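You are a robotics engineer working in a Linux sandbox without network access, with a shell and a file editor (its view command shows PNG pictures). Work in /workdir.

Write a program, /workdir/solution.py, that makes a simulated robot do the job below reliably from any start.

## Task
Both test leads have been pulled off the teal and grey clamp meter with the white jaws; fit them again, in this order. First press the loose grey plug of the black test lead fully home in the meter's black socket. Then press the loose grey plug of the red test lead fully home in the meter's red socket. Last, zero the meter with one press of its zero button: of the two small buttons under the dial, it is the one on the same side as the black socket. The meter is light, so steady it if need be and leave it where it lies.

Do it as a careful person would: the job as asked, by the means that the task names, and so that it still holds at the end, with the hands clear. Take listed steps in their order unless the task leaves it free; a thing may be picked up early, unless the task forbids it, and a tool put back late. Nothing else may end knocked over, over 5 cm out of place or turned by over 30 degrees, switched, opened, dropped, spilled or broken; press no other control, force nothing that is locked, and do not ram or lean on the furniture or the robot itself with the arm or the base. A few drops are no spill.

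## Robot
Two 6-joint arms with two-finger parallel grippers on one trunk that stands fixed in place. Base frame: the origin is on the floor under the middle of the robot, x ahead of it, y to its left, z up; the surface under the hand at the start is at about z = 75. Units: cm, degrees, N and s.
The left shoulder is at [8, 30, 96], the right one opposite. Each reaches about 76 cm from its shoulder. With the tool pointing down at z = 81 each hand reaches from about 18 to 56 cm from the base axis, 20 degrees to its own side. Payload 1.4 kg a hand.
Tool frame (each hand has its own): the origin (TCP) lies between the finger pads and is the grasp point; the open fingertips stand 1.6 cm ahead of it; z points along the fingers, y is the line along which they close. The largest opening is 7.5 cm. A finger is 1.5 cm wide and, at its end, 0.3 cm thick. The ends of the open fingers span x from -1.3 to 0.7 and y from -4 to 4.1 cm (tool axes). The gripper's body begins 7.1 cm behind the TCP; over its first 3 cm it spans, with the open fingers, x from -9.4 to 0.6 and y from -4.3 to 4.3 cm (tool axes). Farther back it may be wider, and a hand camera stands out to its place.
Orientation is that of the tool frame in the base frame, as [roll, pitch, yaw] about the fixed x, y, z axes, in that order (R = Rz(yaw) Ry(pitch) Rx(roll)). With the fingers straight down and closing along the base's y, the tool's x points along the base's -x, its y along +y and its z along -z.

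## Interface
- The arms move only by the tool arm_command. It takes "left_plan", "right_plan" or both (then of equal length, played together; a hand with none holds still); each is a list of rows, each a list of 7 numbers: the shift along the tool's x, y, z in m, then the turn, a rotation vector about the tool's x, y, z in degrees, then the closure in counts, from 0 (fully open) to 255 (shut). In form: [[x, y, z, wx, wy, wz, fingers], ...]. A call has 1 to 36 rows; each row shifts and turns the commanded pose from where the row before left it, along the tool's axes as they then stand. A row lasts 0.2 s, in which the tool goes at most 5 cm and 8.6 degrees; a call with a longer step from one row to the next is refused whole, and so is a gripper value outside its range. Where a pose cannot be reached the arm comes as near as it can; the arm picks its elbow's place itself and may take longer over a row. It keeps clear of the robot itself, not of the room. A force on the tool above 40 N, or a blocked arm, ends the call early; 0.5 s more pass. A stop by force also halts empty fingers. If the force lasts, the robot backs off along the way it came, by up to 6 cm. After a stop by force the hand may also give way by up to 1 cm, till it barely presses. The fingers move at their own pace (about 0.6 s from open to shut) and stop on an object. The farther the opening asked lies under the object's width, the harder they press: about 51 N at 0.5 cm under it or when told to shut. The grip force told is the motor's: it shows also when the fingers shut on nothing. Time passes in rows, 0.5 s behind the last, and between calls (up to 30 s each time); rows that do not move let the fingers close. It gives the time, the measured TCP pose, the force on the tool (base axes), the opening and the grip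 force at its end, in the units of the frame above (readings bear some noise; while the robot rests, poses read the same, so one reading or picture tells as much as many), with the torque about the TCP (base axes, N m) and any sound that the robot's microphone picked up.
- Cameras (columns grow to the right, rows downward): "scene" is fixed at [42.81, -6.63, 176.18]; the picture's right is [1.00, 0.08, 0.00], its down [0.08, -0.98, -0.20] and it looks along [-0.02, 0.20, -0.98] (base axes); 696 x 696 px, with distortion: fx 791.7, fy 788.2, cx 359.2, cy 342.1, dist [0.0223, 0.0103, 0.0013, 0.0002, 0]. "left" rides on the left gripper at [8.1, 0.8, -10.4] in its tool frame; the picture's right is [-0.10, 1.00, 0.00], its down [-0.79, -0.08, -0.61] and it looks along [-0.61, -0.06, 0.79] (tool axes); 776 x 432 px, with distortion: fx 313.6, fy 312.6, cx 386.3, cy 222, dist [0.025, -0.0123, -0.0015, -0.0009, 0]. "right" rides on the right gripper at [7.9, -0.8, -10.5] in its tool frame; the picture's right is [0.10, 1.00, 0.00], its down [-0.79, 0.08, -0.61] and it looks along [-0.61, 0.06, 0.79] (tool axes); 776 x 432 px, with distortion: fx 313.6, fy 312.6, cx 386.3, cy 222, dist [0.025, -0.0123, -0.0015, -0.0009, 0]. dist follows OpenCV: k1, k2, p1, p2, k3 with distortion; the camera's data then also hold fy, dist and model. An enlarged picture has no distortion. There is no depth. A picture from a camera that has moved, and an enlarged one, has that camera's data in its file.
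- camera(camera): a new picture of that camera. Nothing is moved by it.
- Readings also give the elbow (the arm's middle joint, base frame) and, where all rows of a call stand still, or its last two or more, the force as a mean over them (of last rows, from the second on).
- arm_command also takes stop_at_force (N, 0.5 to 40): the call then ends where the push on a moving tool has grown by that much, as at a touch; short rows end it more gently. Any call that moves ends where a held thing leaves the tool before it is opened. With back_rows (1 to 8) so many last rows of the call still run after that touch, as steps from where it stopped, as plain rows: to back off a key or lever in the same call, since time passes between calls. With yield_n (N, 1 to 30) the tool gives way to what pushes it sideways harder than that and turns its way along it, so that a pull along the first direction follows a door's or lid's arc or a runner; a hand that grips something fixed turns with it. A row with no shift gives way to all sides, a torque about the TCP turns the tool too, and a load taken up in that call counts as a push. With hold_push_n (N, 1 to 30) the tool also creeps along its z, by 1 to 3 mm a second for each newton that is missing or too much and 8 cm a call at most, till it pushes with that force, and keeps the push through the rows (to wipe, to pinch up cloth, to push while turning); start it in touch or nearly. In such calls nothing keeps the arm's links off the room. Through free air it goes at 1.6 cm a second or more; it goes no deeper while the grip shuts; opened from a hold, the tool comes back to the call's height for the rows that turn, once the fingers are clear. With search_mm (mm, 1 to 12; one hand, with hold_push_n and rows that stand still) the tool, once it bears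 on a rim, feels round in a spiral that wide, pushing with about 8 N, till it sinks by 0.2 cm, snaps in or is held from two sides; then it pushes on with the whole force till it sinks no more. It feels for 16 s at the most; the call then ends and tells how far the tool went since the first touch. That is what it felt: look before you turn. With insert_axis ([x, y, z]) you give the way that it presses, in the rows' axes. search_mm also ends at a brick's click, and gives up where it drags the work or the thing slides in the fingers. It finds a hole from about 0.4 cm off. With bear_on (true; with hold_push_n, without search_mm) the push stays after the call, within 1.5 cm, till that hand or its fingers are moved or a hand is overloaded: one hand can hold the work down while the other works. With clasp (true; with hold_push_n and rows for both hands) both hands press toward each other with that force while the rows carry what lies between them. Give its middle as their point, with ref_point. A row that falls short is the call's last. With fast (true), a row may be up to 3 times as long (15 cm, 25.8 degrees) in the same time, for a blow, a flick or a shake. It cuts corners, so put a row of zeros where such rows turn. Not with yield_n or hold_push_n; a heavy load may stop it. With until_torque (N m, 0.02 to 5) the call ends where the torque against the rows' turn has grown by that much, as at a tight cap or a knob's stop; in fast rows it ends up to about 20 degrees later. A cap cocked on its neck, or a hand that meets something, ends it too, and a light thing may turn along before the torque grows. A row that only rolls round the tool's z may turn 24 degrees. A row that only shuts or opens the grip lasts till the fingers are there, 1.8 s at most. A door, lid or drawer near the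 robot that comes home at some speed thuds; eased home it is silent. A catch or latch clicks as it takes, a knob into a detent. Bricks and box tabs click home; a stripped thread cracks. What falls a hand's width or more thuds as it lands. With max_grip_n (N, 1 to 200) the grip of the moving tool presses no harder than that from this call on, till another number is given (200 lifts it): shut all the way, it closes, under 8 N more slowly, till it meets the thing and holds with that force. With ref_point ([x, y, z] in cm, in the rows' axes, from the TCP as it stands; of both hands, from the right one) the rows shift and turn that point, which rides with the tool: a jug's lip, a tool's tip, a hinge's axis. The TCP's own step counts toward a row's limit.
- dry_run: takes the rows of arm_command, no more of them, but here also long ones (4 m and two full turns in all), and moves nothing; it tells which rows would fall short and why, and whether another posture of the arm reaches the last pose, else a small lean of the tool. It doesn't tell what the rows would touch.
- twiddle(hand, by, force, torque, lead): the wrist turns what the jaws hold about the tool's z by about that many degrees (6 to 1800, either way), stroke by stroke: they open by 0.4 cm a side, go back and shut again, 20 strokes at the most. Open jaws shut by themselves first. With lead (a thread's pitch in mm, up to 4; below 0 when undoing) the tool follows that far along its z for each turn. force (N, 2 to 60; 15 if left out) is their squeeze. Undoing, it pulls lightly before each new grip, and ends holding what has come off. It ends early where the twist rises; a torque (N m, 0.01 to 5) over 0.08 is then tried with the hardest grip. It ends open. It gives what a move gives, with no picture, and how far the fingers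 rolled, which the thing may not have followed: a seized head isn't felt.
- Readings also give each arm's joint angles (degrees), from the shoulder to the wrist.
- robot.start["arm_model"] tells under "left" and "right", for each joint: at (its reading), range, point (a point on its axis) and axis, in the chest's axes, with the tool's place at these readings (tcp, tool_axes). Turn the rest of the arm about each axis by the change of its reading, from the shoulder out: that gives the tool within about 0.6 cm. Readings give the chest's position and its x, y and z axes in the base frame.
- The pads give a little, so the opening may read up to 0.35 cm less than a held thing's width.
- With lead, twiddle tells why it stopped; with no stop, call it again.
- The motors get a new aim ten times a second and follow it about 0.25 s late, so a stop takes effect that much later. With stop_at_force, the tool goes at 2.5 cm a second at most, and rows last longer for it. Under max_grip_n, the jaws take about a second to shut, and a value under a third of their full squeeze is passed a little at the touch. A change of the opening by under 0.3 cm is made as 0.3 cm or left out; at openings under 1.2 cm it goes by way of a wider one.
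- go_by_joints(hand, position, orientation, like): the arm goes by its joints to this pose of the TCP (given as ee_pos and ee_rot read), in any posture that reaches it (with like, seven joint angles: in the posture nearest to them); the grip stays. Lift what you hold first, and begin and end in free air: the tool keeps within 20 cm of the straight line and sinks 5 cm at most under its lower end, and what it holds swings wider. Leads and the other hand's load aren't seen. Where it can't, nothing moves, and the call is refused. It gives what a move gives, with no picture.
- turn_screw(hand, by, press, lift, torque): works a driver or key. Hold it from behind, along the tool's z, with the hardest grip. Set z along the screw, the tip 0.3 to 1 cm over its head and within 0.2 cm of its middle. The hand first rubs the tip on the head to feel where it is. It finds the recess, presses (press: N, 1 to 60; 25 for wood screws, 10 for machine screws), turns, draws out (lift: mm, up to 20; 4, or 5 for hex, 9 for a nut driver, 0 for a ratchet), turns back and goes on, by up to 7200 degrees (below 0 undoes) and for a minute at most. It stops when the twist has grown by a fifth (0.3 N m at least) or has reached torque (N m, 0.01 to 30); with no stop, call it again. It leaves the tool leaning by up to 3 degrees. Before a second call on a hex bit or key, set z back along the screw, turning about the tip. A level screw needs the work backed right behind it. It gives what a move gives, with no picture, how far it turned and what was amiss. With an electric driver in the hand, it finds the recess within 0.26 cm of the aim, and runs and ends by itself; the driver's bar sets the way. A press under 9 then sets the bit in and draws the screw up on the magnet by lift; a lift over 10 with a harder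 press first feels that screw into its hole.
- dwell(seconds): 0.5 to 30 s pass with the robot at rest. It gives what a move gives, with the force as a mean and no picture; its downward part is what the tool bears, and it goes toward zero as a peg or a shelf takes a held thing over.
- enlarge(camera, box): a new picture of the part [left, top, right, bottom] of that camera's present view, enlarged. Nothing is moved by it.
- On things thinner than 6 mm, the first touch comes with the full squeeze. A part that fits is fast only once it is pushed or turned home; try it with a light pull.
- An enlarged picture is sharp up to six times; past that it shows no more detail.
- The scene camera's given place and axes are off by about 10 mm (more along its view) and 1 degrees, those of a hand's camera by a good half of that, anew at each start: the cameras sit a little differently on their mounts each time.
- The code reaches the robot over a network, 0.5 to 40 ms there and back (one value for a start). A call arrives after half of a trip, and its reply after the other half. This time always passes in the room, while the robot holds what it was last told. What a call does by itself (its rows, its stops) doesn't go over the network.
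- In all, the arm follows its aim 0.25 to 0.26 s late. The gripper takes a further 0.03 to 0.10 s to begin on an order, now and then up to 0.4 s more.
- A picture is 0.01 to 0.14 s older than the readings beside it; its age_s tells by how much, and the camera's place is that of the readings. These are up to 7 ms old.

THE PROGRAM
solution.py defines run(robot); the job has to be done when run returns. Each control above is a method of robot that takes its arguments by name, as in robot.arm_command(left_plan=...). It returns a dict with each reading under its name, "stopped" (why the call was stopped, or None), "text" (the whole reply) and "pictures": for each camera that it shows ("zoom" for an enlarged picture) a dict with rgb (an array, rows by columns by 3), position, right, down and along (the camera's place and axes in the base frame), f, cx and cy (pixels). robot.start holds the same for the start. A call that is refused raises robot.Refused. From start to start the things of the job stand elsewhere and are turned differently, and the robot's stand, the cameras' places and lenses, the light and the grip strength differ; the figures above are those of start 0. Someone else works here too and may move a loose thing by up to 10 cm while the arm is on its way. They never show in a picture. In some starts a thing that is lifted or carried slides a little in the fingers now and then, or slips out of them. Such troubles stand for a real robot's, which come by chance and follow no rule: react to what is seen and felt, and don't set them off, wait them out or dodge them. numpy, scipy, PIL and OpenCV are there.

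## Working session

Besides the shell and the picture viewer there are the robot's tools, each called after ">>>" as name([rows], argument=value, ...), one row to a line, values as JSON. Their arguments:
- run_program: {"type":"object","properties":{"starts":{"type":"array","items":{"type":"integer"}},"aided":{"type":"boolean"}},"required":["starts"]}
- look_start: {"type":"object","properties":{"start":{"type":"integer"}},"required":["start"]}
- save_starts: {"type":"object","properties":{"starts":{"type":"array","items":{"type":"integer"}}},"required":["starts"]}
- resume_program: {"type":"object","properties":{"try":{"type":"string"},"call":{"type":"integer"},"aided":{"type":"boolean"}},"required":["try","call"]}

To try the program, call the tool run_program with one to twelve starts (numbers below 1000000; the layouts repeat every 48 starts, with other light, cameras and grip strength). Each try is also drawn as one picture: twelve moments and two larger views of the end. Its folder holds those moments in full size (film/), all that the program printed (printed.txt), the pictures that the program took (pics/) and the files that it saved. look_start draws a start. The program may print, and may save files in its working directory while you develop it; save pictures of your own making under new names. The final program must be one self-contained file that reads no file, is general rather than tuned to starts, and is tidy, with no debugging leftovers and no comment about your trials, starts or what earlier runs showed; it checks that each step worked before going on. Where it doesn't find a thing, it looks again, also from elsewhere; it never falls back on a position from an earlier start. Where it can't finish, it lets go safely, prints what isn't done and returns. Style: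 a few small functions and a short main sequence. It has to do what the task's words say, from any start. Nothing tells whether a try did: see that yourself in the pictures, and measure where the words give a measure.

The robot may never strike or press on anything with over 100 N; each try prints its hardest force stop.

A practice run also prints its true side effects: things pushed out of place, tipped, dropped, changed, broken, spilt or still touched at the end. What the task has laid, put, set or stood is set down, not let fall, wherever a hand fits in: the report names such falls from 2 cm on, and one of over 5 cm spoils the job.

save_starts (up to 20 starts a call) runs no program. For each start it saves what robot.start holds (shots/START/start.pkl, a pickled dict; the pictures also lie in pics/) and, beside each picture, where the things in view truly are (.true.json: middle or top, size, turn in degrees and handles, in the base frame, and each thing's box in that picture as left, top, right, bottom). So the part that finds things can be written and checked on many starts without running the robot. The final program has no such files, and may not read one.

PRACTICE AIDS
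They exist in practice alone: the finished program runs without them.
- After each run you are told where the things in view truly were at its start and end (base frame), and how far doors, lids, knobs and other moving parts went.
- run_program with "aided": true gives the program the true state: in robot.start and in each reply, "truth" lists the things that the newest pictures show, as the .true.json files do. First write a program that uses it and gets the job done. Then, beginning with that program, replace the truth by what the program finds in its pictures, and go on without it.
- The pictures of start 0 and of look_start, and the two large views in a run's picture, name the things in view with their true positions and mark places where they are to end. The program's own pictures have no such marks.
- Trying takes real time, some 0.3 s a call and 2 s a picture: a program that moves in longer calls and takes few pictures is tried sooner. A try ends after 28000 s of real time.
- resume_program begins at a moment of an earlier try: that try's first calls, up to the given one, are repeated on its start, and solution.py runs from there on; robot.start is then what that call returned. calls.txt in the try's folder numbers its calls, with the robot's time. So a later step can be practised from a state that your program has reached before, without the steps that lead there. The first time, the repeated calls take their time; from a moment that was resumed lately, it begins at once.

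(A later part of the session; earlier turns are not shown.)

View /workdir/viz/plugs_b.png

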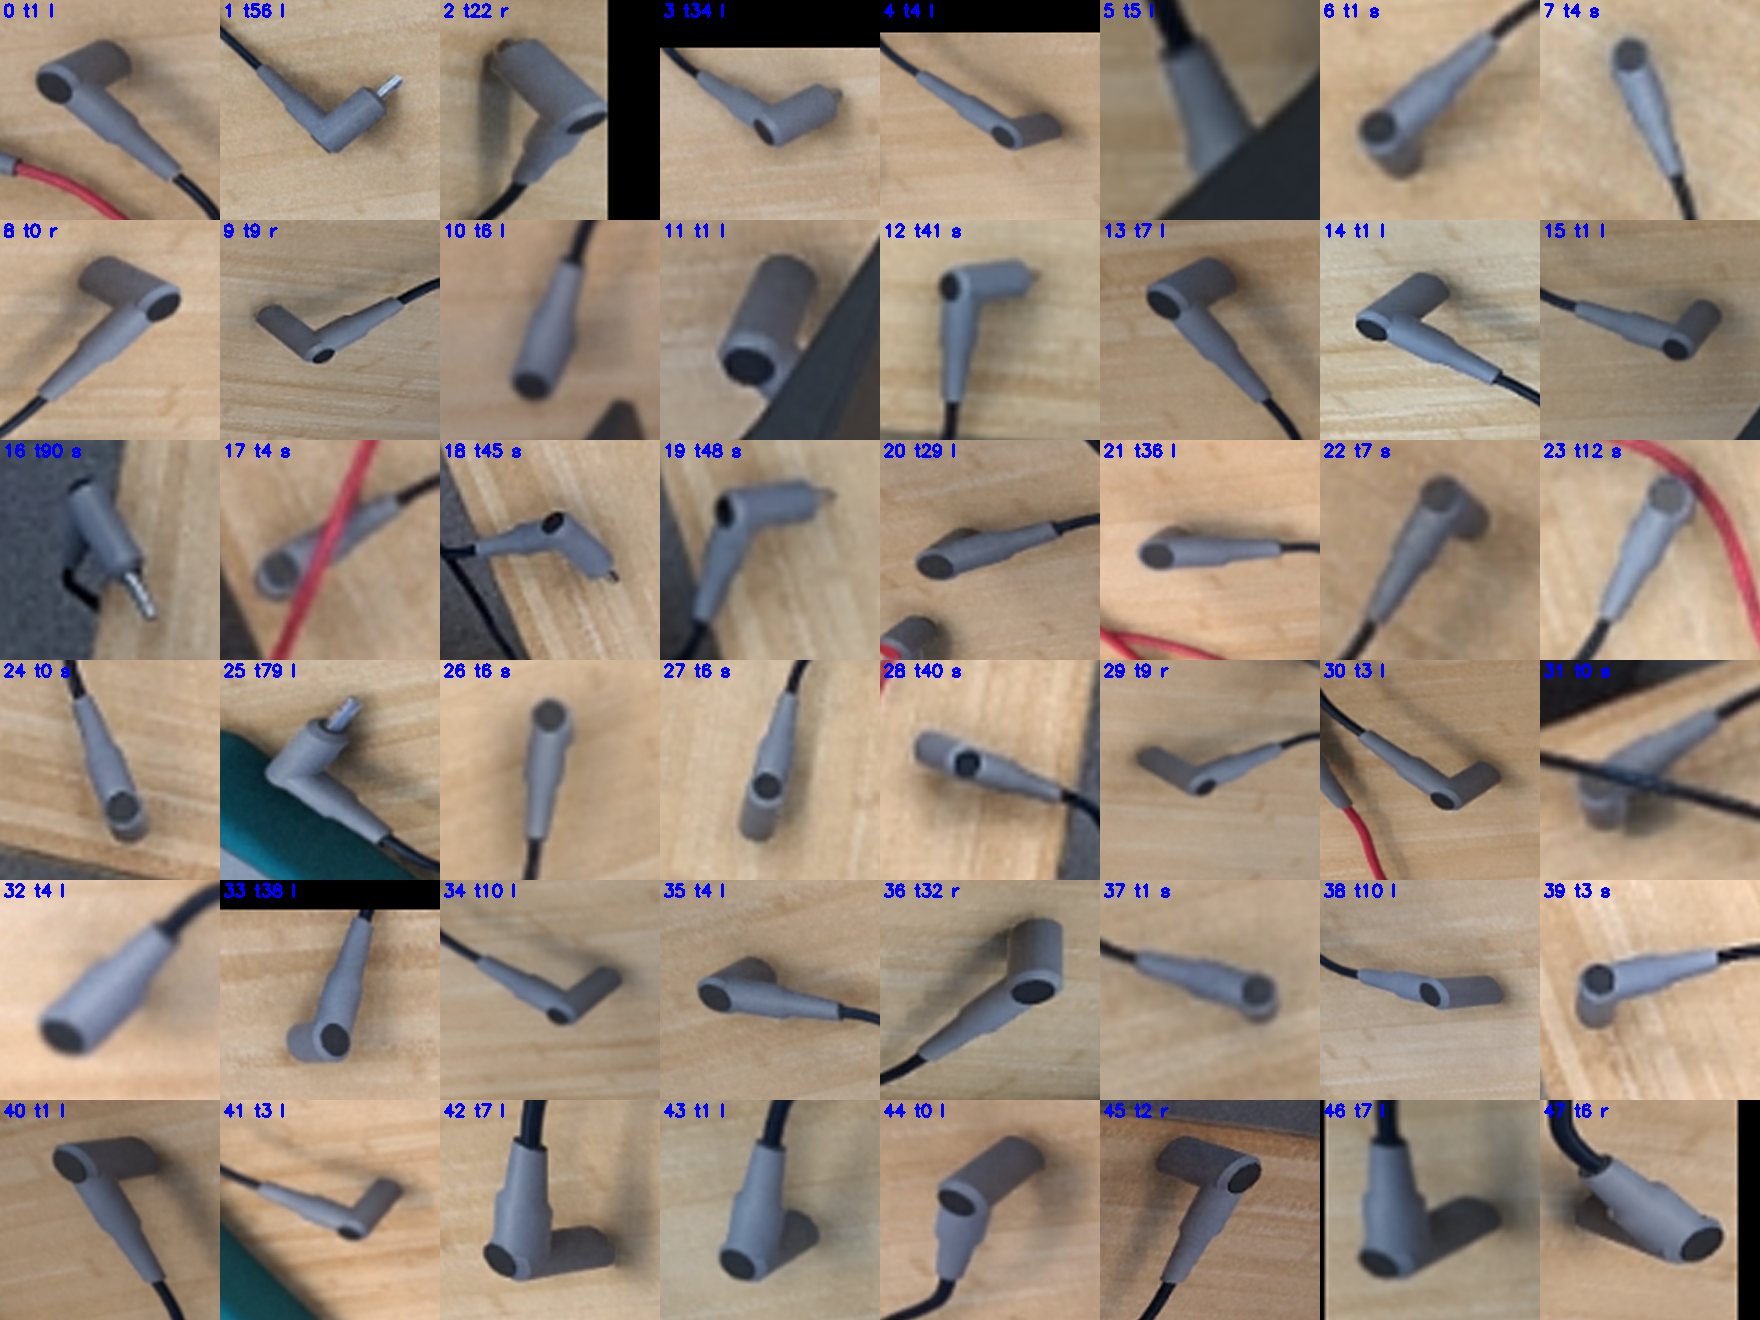

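View /workdir/viz/plugs_r.png

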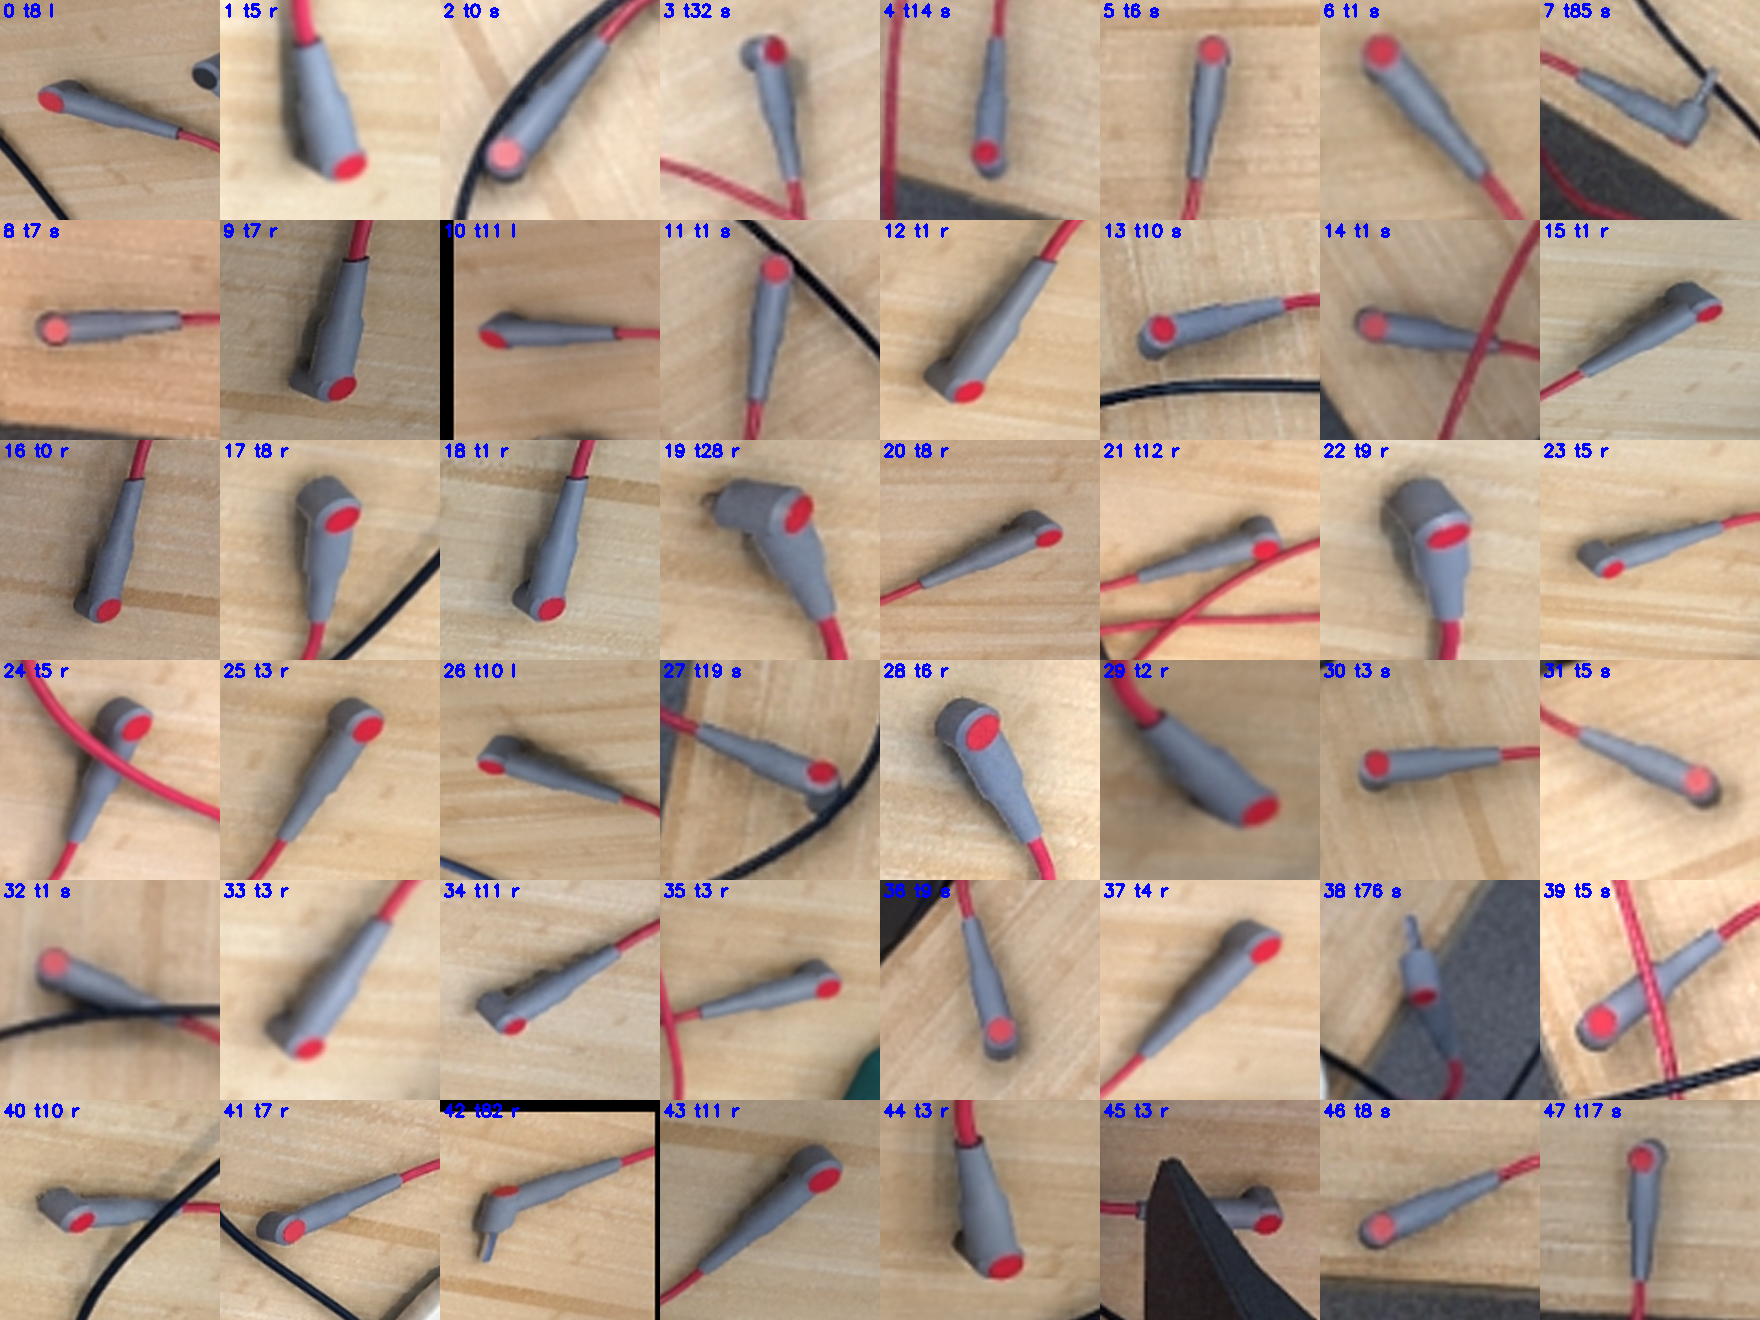

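```bash
cd /workdir; cat > dev/base.py <<'E'
import numpy as np, cv2, pickle, time
from scipy.spatial.transform import Rotation as Rot
from scipy.optimize import least_squares
np.set_printoptions(precision=2, suppress=True, linewidth=160)
def pose_of(r, hand):
    T=np.eye(4); T[:3,:3]=Rot.from_euler('xyz',r[hand+'_ee_rot'],degrees=True).as_matrix(); T[:3,3]=r[hand+'_ee_pos']; return T
def tool(p, yaw, tilt=0.0):
    T=np.eye(4); T[:3,:3]=Rot.from_euler('z',yaw,degrees=True).as_matrix()@Rot.from_euler('y',-tilt,degrees=True).as_matrix()@np.diag([-1.,1,-1]); T[:3,3]=p; return T
def rows_to(A,B,grip,step=3.0,turn=7.0,n=None):
    rv=Rot.from_matrix(A[:3,:3].T@B[:3,:3]).as_rotvec(degrees=True); d=B[:3,3]-A[:3,3]
    n=n or int(max(1,np.ceil(np.linalg.norm(d)/step),np.ceil(np.linalg.norm(rv)/turn)))
    rows=[];R=A[:3,:3]
    for i in range(n):
        rows.append([float(v) for v in (*(R.T@d/n/100),*(rv/n),grip)])
        R=R@Rot.from_rotvec(rv/n,degrees=True).as_matrix()
    return rows
def project(pic,P):
    P=np.asarray(P,float)-pic['position']
    x,y,z=P@pic['right'],P@pic['down'],P@pic['along']
    x=x/z;y=y/z
    d=pic.get('dist')
    if d is not None:
        r2=x*x+y*y;k=1+d[0]*r2+d[1]*r2*r2+d[4]*r2**3
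        x,y=x*k+2*d[2]*x*y+d[3]*(r2+2*x*x),y*k+d[2]*(r2+2*y*y)+2*d[3]*x*y
    return np.stack([pic['f']*x+pic['cx'],pic.get('fy',pic['f'])*y+pic['cy']],-1)
E
cat > dev/e1.py <<'E'
def run(robot):
    s=robot.start
    print([m for m in dir(robot) if not m.startswith('_')])
    for t in s['truth'] if isinstance(s['truth'],list) else [s['truth']]:
        if 'meter' in str(t): print(t)
    tr={t['name']:t for t in s['truth']}
    def zoom(cam,pic,P,half):
        u,v=project(pic,P)
        r=robot.enlarge(camera=cam,box=[int(u-half),int(v-half),int(u+half),int(v+half)])
        z=r['pictures']['zoom']
        print('zoom',cam,[int(u-half),int(v-half),int(u+half),int(v+half)],list(r.keys()),{k:(v if k!='rgb' else v.shape) for k,v in z.items()},r['text'][:300])
    sc=s['pictures']['scene']
    zoom('scene',sc,tr['clamp meter']['centre'],110)
    zoom('scene',sc,tr['meter zero button']['centre'],58)
    zoom('scene',sc,tr['black meter plug']['centre'],30)
    C=pose_of(s,'left')
    for i in range(2):
        t0=time.time()
        r=robot.arm_command(left_plan=[[0,0,0,0,0,0,0]]*2)
        print(time.time()-t0,r['time_s'],r['left_ee_pos'],r['left_ee_rot'],list(r['pictures']))
    print(r['text']); print(list(r.keys()))
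    b=np.array(tr['black meter plug']['centre'])
    for G in (tool(b+[0,0,8],-20),tool(b+[2,0,5],-20,30),tool(b+[0,0,6],-70,0)):
        rows=rows_to(C,G,0)
        print(robot.dry_run(left_plan=rows)['text'])
        r=robot.arm_command(left_plan=rows); C=G
        M=pose_of(r,'left')
        print(r['time_s'],M[:3,3]-G[:3,3],Rot.from_matrix(M[:3,:3]@G[:3,:3].T).as_rotvec(degrees=True),r['left_force'],r['left_joint angles'])
        r=robot.dwell(seconds=1)
        M=pose_of(r,'left')
        print(r['time_s'],M[:3,3]-G[:3,3],Rot.from_matrix(M[:3,:3]@G[:3,:3].T).as_rotvec(degrees=True),r['left_force'],r['left_joint angles'])
        r=robot.camera(camera='left')
        print(r['text'], list(r.keys()))
        zoom('left',r['pictures']['left'],b,90)
    r=robot.arm_command(left_plan=[[0,0,0,0,0,0,255]]*5)
    robot.camera(camera='left')
    robot.camera(camera='right')
    robot.camera(camera='scene')
E
cat dev/base.py dev/e1.py > solution.py
```

```text
(no output)
```

>>> run_program(starts=[0], aided=true)

```text
start 0: the program ran to its end; ended at 14 s after 24 calls; force stops 0; side effects: none; picture: runs/004_start0/film.png
truly, at the start (base frame, cm): black meter plug middle [39.6, 15.1, 76.4], turned 6.0 degrees; clamp meter middle [64.2, -0.9, 76.9], turned -93.0 degrees; red meter plug middle [40.0, 8.5, 75.6], turned 89.0 degrees; meter zero button middle [57.8, 0.6, 78.6], slid to -0.0 (shut 0.0, open 0.1); needle post six middle [39.5, -35.5, 78.7], turned to 0.0 degrees (shut 0.0, open 25.0); needle post seven middle [38.1, -35.4, 78.7], turned to 0.0 degrees (shut 0.0, open 25.0); probe needle four middle [42.2, -35.4, 78.9], slid to 0.0 (shut 0.0, open 1.2); needle point three middle [44.6, -33.0, 78.8], turned to 0.2 degrees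 (shut 0.0, open -6.0); needle post five middle [40.9, -35.5, 78.7], turned to 0.0 degrees (shut 0.0, open 25.0); circuit board middle [43.6, -26.6, 78.6], turned 177.0 degrees; needle post four middle [42.4, -35.7, 78.7], turned to 0.0 degrees (shut 0.0, open 25.0); probe station middle [42.8, -30.5, 76.4], turned 176.0 degrees; board holder middle [43.6, -26.6, 77.9], turned 177.0 degrees; needle point two middle [45.9, -33.2, 78.8], turned to 0.2 degrees (shut 0.0, open -6.0); needle post three middle [43.9, -35.8, 78.7], turned to 0.0 degrees (shut 0.0, open 25.0); needle point one middle [46.9, -33.2, 78.8], turned to 0.2 degrees (shut 0.0, open -6.0)
truly, at the end (base frame, cm): black meter plug middle [39.6, 15.1, 76.4], turned 6.0 degrees; clamp meter middle [64.2, -0.9, 76.9], turned -93.0 degrees; red meter plug middle [40.0, 8.5, 75.6], turned 89.0 degrees; meter zero button middle [57.8, 0.6, 78.6], slid to -0.0 (shut 0.0, open 0.1); needle post six middle [39.5, -35.5, 78.7], turned to 0.0 degrees (shut 0.0, open 25.0); needle post seven middle [38.1, -35.4, 78.7], turned to 0.0 degrees (shut 0.0, open 25.0); probe needle four middle [42.2, -35.4, 78.9], slid to 0.0 (shut 0.0, open 1.2); needle point three middle [44.6, -33.0, 78.8], turned to 0.2 degrees (shut 0.0, open -6.0); needle post five middle [40.9, -35.5, 78.7], turned to 0.0 degrees (shut 0.0, open 25.0); circuit board middle [43.6, -26.6, 78.6], turned 177.0 degrees; needle post four middle [42.4, -35.7, 78.7], turned to 0.0 degrees (shut 0.0, open 25.0); probe station middle [42.8, -30.5, 76.4], turned 176.0 degrees; board holder middle [43.6, -26.6, 77.9], turned 177.0 degrees; needle point two middle [45.9, -33.2, 78.8], turned to 0.2 degrees (shut 0.0, open -6.0); needle post three middle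 [43.9, -35.8, 78.7], turned to 0.0 degrees (shut 0.0, open 25.0); needle point one middle [46.9, -33.2, 78.8], turned to 0.2 degrees (shut 0.0, open -6.0)
truly, parts that move: meter zero button slides from 0 (shut) to 1 (open) mm: -0 at the start, -0 to -0 on the way, -0 at the end; needle post six turns from 0 (shut) to 25 (open) degrees: 0 at the start, 0 to 0 on the way, 0 at the end; needle post seven turns from 0 (shut) to 25 (open) degrees: 0 at the start, 0 to 0 on the way, 0 at the end; probe needle four slides from 0 (shut) to 12 (open) mm: 0 at the start, 0 to 0 on the way, 0 at the end; needle point three turns from 0 (shut) to -6 (open) degrees: 0.2 at the start, 0.2 to 0.2 on the way, 0.2 at the end; needle post five turns from 0 (shut) to 25 (open) degrees: 0 at the start, 0 to 0 on the way, 0 at the end; needle post four turns from 0 (shut) to 25 (open) degrees: 0 at the start, 0 to 0 on the way, 0 at the end; needle point two turns from 0 (shut) to -6 (open) degrees: 0.2 at the start, 0.2 to 0.2 on the way, 0.2 at the end
pped', 'text', 'time_s', 'left_ee_pos', 'left_ee_rot', 'left_force', 'left_mean force', 'left_ft_torque', 'left_finger_gap', 'left_grasp_force', 'left_joint angles', 'left_elbow', 'right_ee_pos', 'right_ee_rot', 'right_force', 'right_mean force', 'right_ft_torque', 'right_finger_gap', 'right_grasp_force', 'right_joint angles', 'right_elbow', "left joints allow a turn about the tool's z of", 'chest position', 'chest axes', 'truth', 'pictures']
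every row is in reach
3.7 [ 0.09 -0.04  0.23] [-0.42 -0.27 -0.  ] [-5.9, 2.3, -0.1] [23.4, 35.7, 0.0, 88.4, 55.5, 89.7, 3.4]
5.2 [ 0.1  -0.07  0.24] [-0.45 -0.37 -0.  ] [-4.4, 2.6, -0.1] [23.4, 35.7, 0.0, 88.4, 55.4, 89.7, 3.4]
taken ['stopped', 'text', 'taken', 'truth', 'pictures']
zoom left [297, 49, 477, 229] ['stopped', 'text', '2.44 times; it has an f, cx and cy of its own', 'truth', 'pictures'] {'position': array([32.31, 18.63, 94.89]), 'right': array([ 0.43,  0.9 , -0.01]), 'down': array([ 0.71, -0.33,  0.62]), 'along': array([ 0.56, -0.27, -0.78]), 'f': 763.8, 'cx': 386.0, 'cy': 418.8, 'age_s': 0.106, 'rgb': (436, 776, 3)} 2.44 times; it has an f, cx and cy of its own
every row is in reach
6.8 [-0.14 -0.17 -0.32] [-0.02  0.96  0.2 ] [4.6, -2.2, -2.2] [23.3, 21.2, 0.0, 123.2, 6.6, 91.4, 3.2]
8.3 [-0.15 -0.15 -0.33] [-0.02  0.96  0.2 ] [3.4, -2.4, -2.0] [23.2, 21.2, 0.0, 123.2, 6.6, 91.4, 3.2]
taken ['stopped', 'text', 'taken', 'truth', 'pictures']
zoom left [276, 17, 456, 197] ['stopped', 'text', '2.44 times; it has an f, cx and cy of its own', 'truth', 'pictures'] {'position': array([30.36, 19.83, 86.15]), 'right': array([0.42, 0.91, 0.04]), 'down': array([ 0.34, -0.2 ,  0.92]), 'along': array([ 0.84, -0.37, -0.39]), 'f': 766.2, 'cx': 437.0, 'cy': 496.8, 'age_s': 0.095, 'rgb': (436, 776, 3)} 2.44 times; it has an f, cx and cy of its own
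every row is in reach
10.7 [-0.01 -0.01  0.24] [-0.43 -0.27  0.5 ] [-6.4, 4.0, 1.0] [28.3, 34.8, 0.0, 94.8, 50.0, 89.7, -41.2]
12.2 [ 0.   -0.02  0.25] [-0.53 -0.3   0.5 ] [-3.5, 2.8, 0.7] [28.3, 34.7, 0.0, 94.8, 49.9, 89.7, -41.2]
taken ['stopped', 'text', 'taken', 'truth', 'pictures']
zoom left [295, 65, 475, 245] ['stopped', 'text', '2.43 times; it has an f, cx and cy of its own', 'truth', 'pictures'] {'position': array([37.47, 23.02, 92.91]), 'right': array([0.97, 0.26, 0.  ]), 'down': array([ 0.2 , -0.76,  0.62]), 'along': array([ 0.16, -0.6 , -0.78]), 'f': 762.4, 'cx': 390.9, 'cy': 379.9, 'age_s': 0.096, 'rgb': (436, 776, 3)} 2.43 times; it has an f, cx and cy of its own
```

```bash
cd /workdir; ls runs/004_start0 runs/004_start0/pics; head -c 6000 runs/004_start0/printed.txt; cat runs/004_start0/calls.txt | cut -c1-150
```

```text
runs/004_start0:
calls.txt
film
film.png
pics
printed.txt
solution.py

runs/004_start0/pics:
000_left.json
000_left.png
000_right.json
000_right.png
000_scene.json
000_scene.png
001_zoom.json
001_zoom.png
002_zoom.json
002_zoom.png
003_zoom.json
003_zoom.png
010_left.json
010_left.png
011_zoom.json
011_zoom.png
015_left.json
015_left.png
016_zoom.json
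016_zoom.png
021_left.json
021_left.png
022_zoom.json
022_zoom.png
024_left.json
024_left.png
025_right.json
025_right.png
026_scene.json
026_scene.png
['Refused', 'start']
{'name': 'black meter plug', 'centre': [39.6, 15.1, 76.4], 'size': [3.6, 2.2, 2.9], 'yaw': 6.0, 'tilt': 1, 'foot_top_z': [74.9, 77.9]}
{'name': 'clamp meter', 'centre': [64.2, -0.9, 76.9], 'size': [6.0, 24.1, 3.1], 'yaw': -93.0, 'tilt': 2, 'foot_top_z': [75.2, 78.7]}
{'name': 'red meter plug', 'centre': [40.0, 8.5, 75.6], 'size': [4.3, 2.8, 1.6], 'yaw': 89.0, 'tilt': 8, 'foot_top_z': [74.5, 76.7]}
{'name': 'meter zero button', 'centre': [57.8, 0.6, 78.6], 'handles': [[57.8, 0.6, 78.7]], 'moves': 'slides', 'axis': [-0.01, -0.03, -1.0], 'now': -0.0, 'shut_open': [0.0, 0.1]}
zoom scene [425, 363, 645, 583] ['stopped', 'text', '3.16 times; it has an f, cx and cy of its own', 'truth', 'pictures'] {'position': array([ 42.81,  -6.63, 176.18]), 'right': array([1.  , 0.08, 0.  ]), 'down': array([ 0.08, -0.98, -0.2 ]), 'along': array([-0.02,  0.2 , -0.98]), 'f': 2501.0, 'cx': -205.5, 'cy': -65.6, 'age_s': 0.1, 'rgb': (696, 696, 3)} 3.16 times; it has an f, cx and cy of its own
zoom scene [428, 398, 544, 514] ['stopped', 'text', '5.98 times; it has an f, cx and cy of its own', 'truth', 'pictures'] {'position': array([ 42.81,  -6.63, 176.18]), 'right': array([1.  , 0.08, 0.  ]), 'down': array([ 0.08, -0.98, -0.2 ]), 'along': array([-0.02,  0.2 , -0.98]), 'f': 4738.1, 'cx': -409.7, 'cy': -335.3, 'age_s': 0.106, 'rgb': (696, 696, 3)} 5.98 times; it has an f, cx and cy of its own
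zoom scene [318, 302, 378, 362] ['stopped', 'text', '11.54 times; it has an f, cx and cy of its own', 'truth', 'pictures'] {'position': array([ 42.81,  -6.63, 176.18]), 'right': array([1.  , 0.08, 0.  ]), 'down': array([ 0.08, -0.98, -0.2 ]), 'along': array([-0.02,  0.2 , -0.98]), 'f': 9139.5, 'cx': 477.2, 'cy': 464.8, 'age_s': 0.113, 'rgb': (696, 696, 3)} 11.54 times; it has an f, cx and cy of its own
1.3657236099243164 1.1 [39.89, 30.09, 88.53] [-179.6, 0.6, 180.0] []
1.3787074089050293 2.0 [39.89, 30.09, 88.53] [-179.6, 0.6, 180.0] []
time_s: 2.0
left_ee_pos: [39.89, 30.09, 88.53]
left_ee_rot: [-179.6, 0.6, 180.0]
left_force: [-0.2, -0.5, 0.3]
left_mean force: [-0.01, -0.09, -0.08]
left_ft_torque: [0.0, -0.02, -0.01]
left_finger_gap: 7.5
left_grasp_force: 0.0
left_joint angles: [-0.3, 26.6, 0.0, 93.3, 59.5, 89.6, -0.3]
left_elbow: [19.79, 30.09, 119.61]
right_ee_pos: [39.65, -29.96, 88.45]
right_ee_rot: [-179.6, -0.1, -179.1]
right_force: [0.5, 0.1, -0.5]
right_mean force: [-0.23, 0.11, 0.08]
right_ft_torque: [-0.01, 0.02, 0.05]
right_finger_gap: 7.5
right_grasp_force: 0.1
right_joint angles: [0.3, 26.7, 0.0, 93.4, 59.9, 90.4, -0.6]
right_elbow: [19.9, -29.93, 119.58]
left joints allow a turn about the tool's z of: [120.0, -120.0]
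chest position: [-0.0, 0.01, 96.0]
chest axes: [[1.0, 0.0, 0.0], [0.0, 1.0, 0.0], [0.0, 0.0, 1.0]]
['stopped', 'text', 'time_s', 'left_ee_pos', 'left_ee_rot', 'left_force', 'left_mean force', 'left_ft_torque', 'left_finger_gap', 'left_grasp_force', 'left_joint angles', 'left_elbow', 'right_ee_pos', 'right_ee_rot', 'right_force', 'right_mean force', 'right_ft_torque', 'right_finger_gap', 'right_grasp_force', 'right_joint angles', 'right_elbow', "left joints allow a turn about the tool's z of", 'chest position', 'chest axes', 'truth', 'pictures']
every row is in reach
3.7 [ 0.09 -0.04  0.23] [-0.42 -0.27 -0.  ] [-5.9, 2.3, -0.1] [23.4, 35.7, 0.0, 88.4, 55.5, 89.7, 3.4]
5.2 [ 0.1  -0.07  0.24] [-0.45 -0.37 -0.  ] [-4.4, 2.6, -0.1] [23.4, 35.7, 0.0, 88.4, 55.4, 89.7, 3.4]
taken ['stopped', 'text', 'taken', 'truth', 'pictures']
zoom left [297, 49, 477, 229] ['stopped', 'text', '2.44 times; it has an f, cx and cy of its own', 'truth', 'pictures'] {'position': array([32.31, 18.63, 94.89]), 'right': array([ 0.43,  0.9 , -0.01]), 'down': array([ 0.71, -0.33,  0.62]), 'along': array([ 0.56, -0.27, -0.78]), 'f': 763.8, 'cx': 386.0, 'cy': 418.8, 'age_s': 0.106, 'rgb': (436, 776, 3)} 2.44 times; it has an f, cx and cy of its own
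every row is in reach
6.8 [-0.14 -0.17 -0.32] [-0.02  0.96  0.2 ] [4.6, -2.2, -2.2] [23.3, 21.2, 0.0, 123.2, 6.6, 91.4, 3.2]
8.3 [-0.15 -0.15 -0.33] [-0.02  0.96  0.2 ] [3.4, -2.4, -2.0] [23.2, 21.2, 0.0, 123.2, 6.6, 91.4, 3.2]
taken ['stopped', 'text', 'taken', 'truth', 'pictures']
zoom left [276, 17, 456, 197] ['stopped', 'text', '2.44 times; it has an f, cx and cy of its own', 'truth', 'pictures'] {'position': array([30.36, 19.83, 86.15]), 'right': array([0.42, 0.91, 0.04]), 'down': array([ 0.34, -0.2 ,  0.92]), 'along': array([ 0.84, -0.37, -0.39]), 'f': 766.2, 'cx': 437.0, 'cy': 496.8, 'age_s': 0.095, 'rgb': (436, 776, 3)} 2.44 times; it has an f, cx and cy of its own
every row is in reach
10.7 [-0.01 -0.01  0.24] [-0.43 -0.27  0.5 ] [-6.4, 4.0, 1.0] [28.3, 34.8, 0.0, 94.8, 50.0, 89.7, -41.2]
12.2 [ 0.   -0.02  0.25] [-0.53 -0.3   0.5 ] [-3.5, 2.8, 0.7] [28.3, 34.7, 0.0, 94.8, 49.9, 89.7, -41.2]
taken ['stopped', 'text', 'taken', 'truth', 'pictures']
zoom left [295, 65, 475, 245] ['stopped', 'text', '2.43 times; it has an f, cx and cy of its own', 'truth', 'pictures'] {'position': array([37.47, 23.02, 92.91]), 'right': array([0.97, 0.26, 0.  ]), 'down': array([ 0.2 , -0.76,  0.62]), 'along': array([ 0.16, -0.6 , -0.78]), 'f': 762.4, 'cx': 390.9, 'cy': 379.9, 'age_s': 0.096, 'rgb': (436, 776, 3)} 2.43 times; it has an f, cx and cy of its own
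1 0.1 s enlarge
2 0.1 s enlarge
3 0.1 s enlarge
4 1.1 s arm_command
5 2.0 s arm_command
6 2.0 s dry_run
7 3.7 s arm_command
8 5.2 s dwell
9 5.3 s camera
10 5.3 s enlarge
11 5.3 s dry_run
12 6.8 s arm_command
13 8.3 s dwell
14 8.3 s camera
15 8.4 s enlarge
16 8.4 s dry_run
17 10.7 s arm_command
18 12.2 s dwell
19 12.2 s camera
20 12.3 s enlarge
21 14.2 s arm_command
22 14.2 s camera
23 14.2 s camera
24 14.2 s camera
```

```bash
cd /workdir/runs/004_start0/pics; python3 - <<'E'
import cv2,numpy as np
R=lambda n:cv2.imread(n)
cv2.imwrite('/workdir/viz/a.png',np.hstack([R('001_zoom.png'),R('002_zoom.png')]))
f=lambda n:cv2.resize(R(n),(776,432))
cv2.imwrite('/workdir/viz/b.png',np.vstack([np.hstack([f('010_left.png'),f('011_zoom.png')]),np.hstack([f('015_left.png'),f('016_zoom.png')]),np.hstack([f('024_left.png'),f('022_zoom.png')])]))
E
```

```text
(no output)
```

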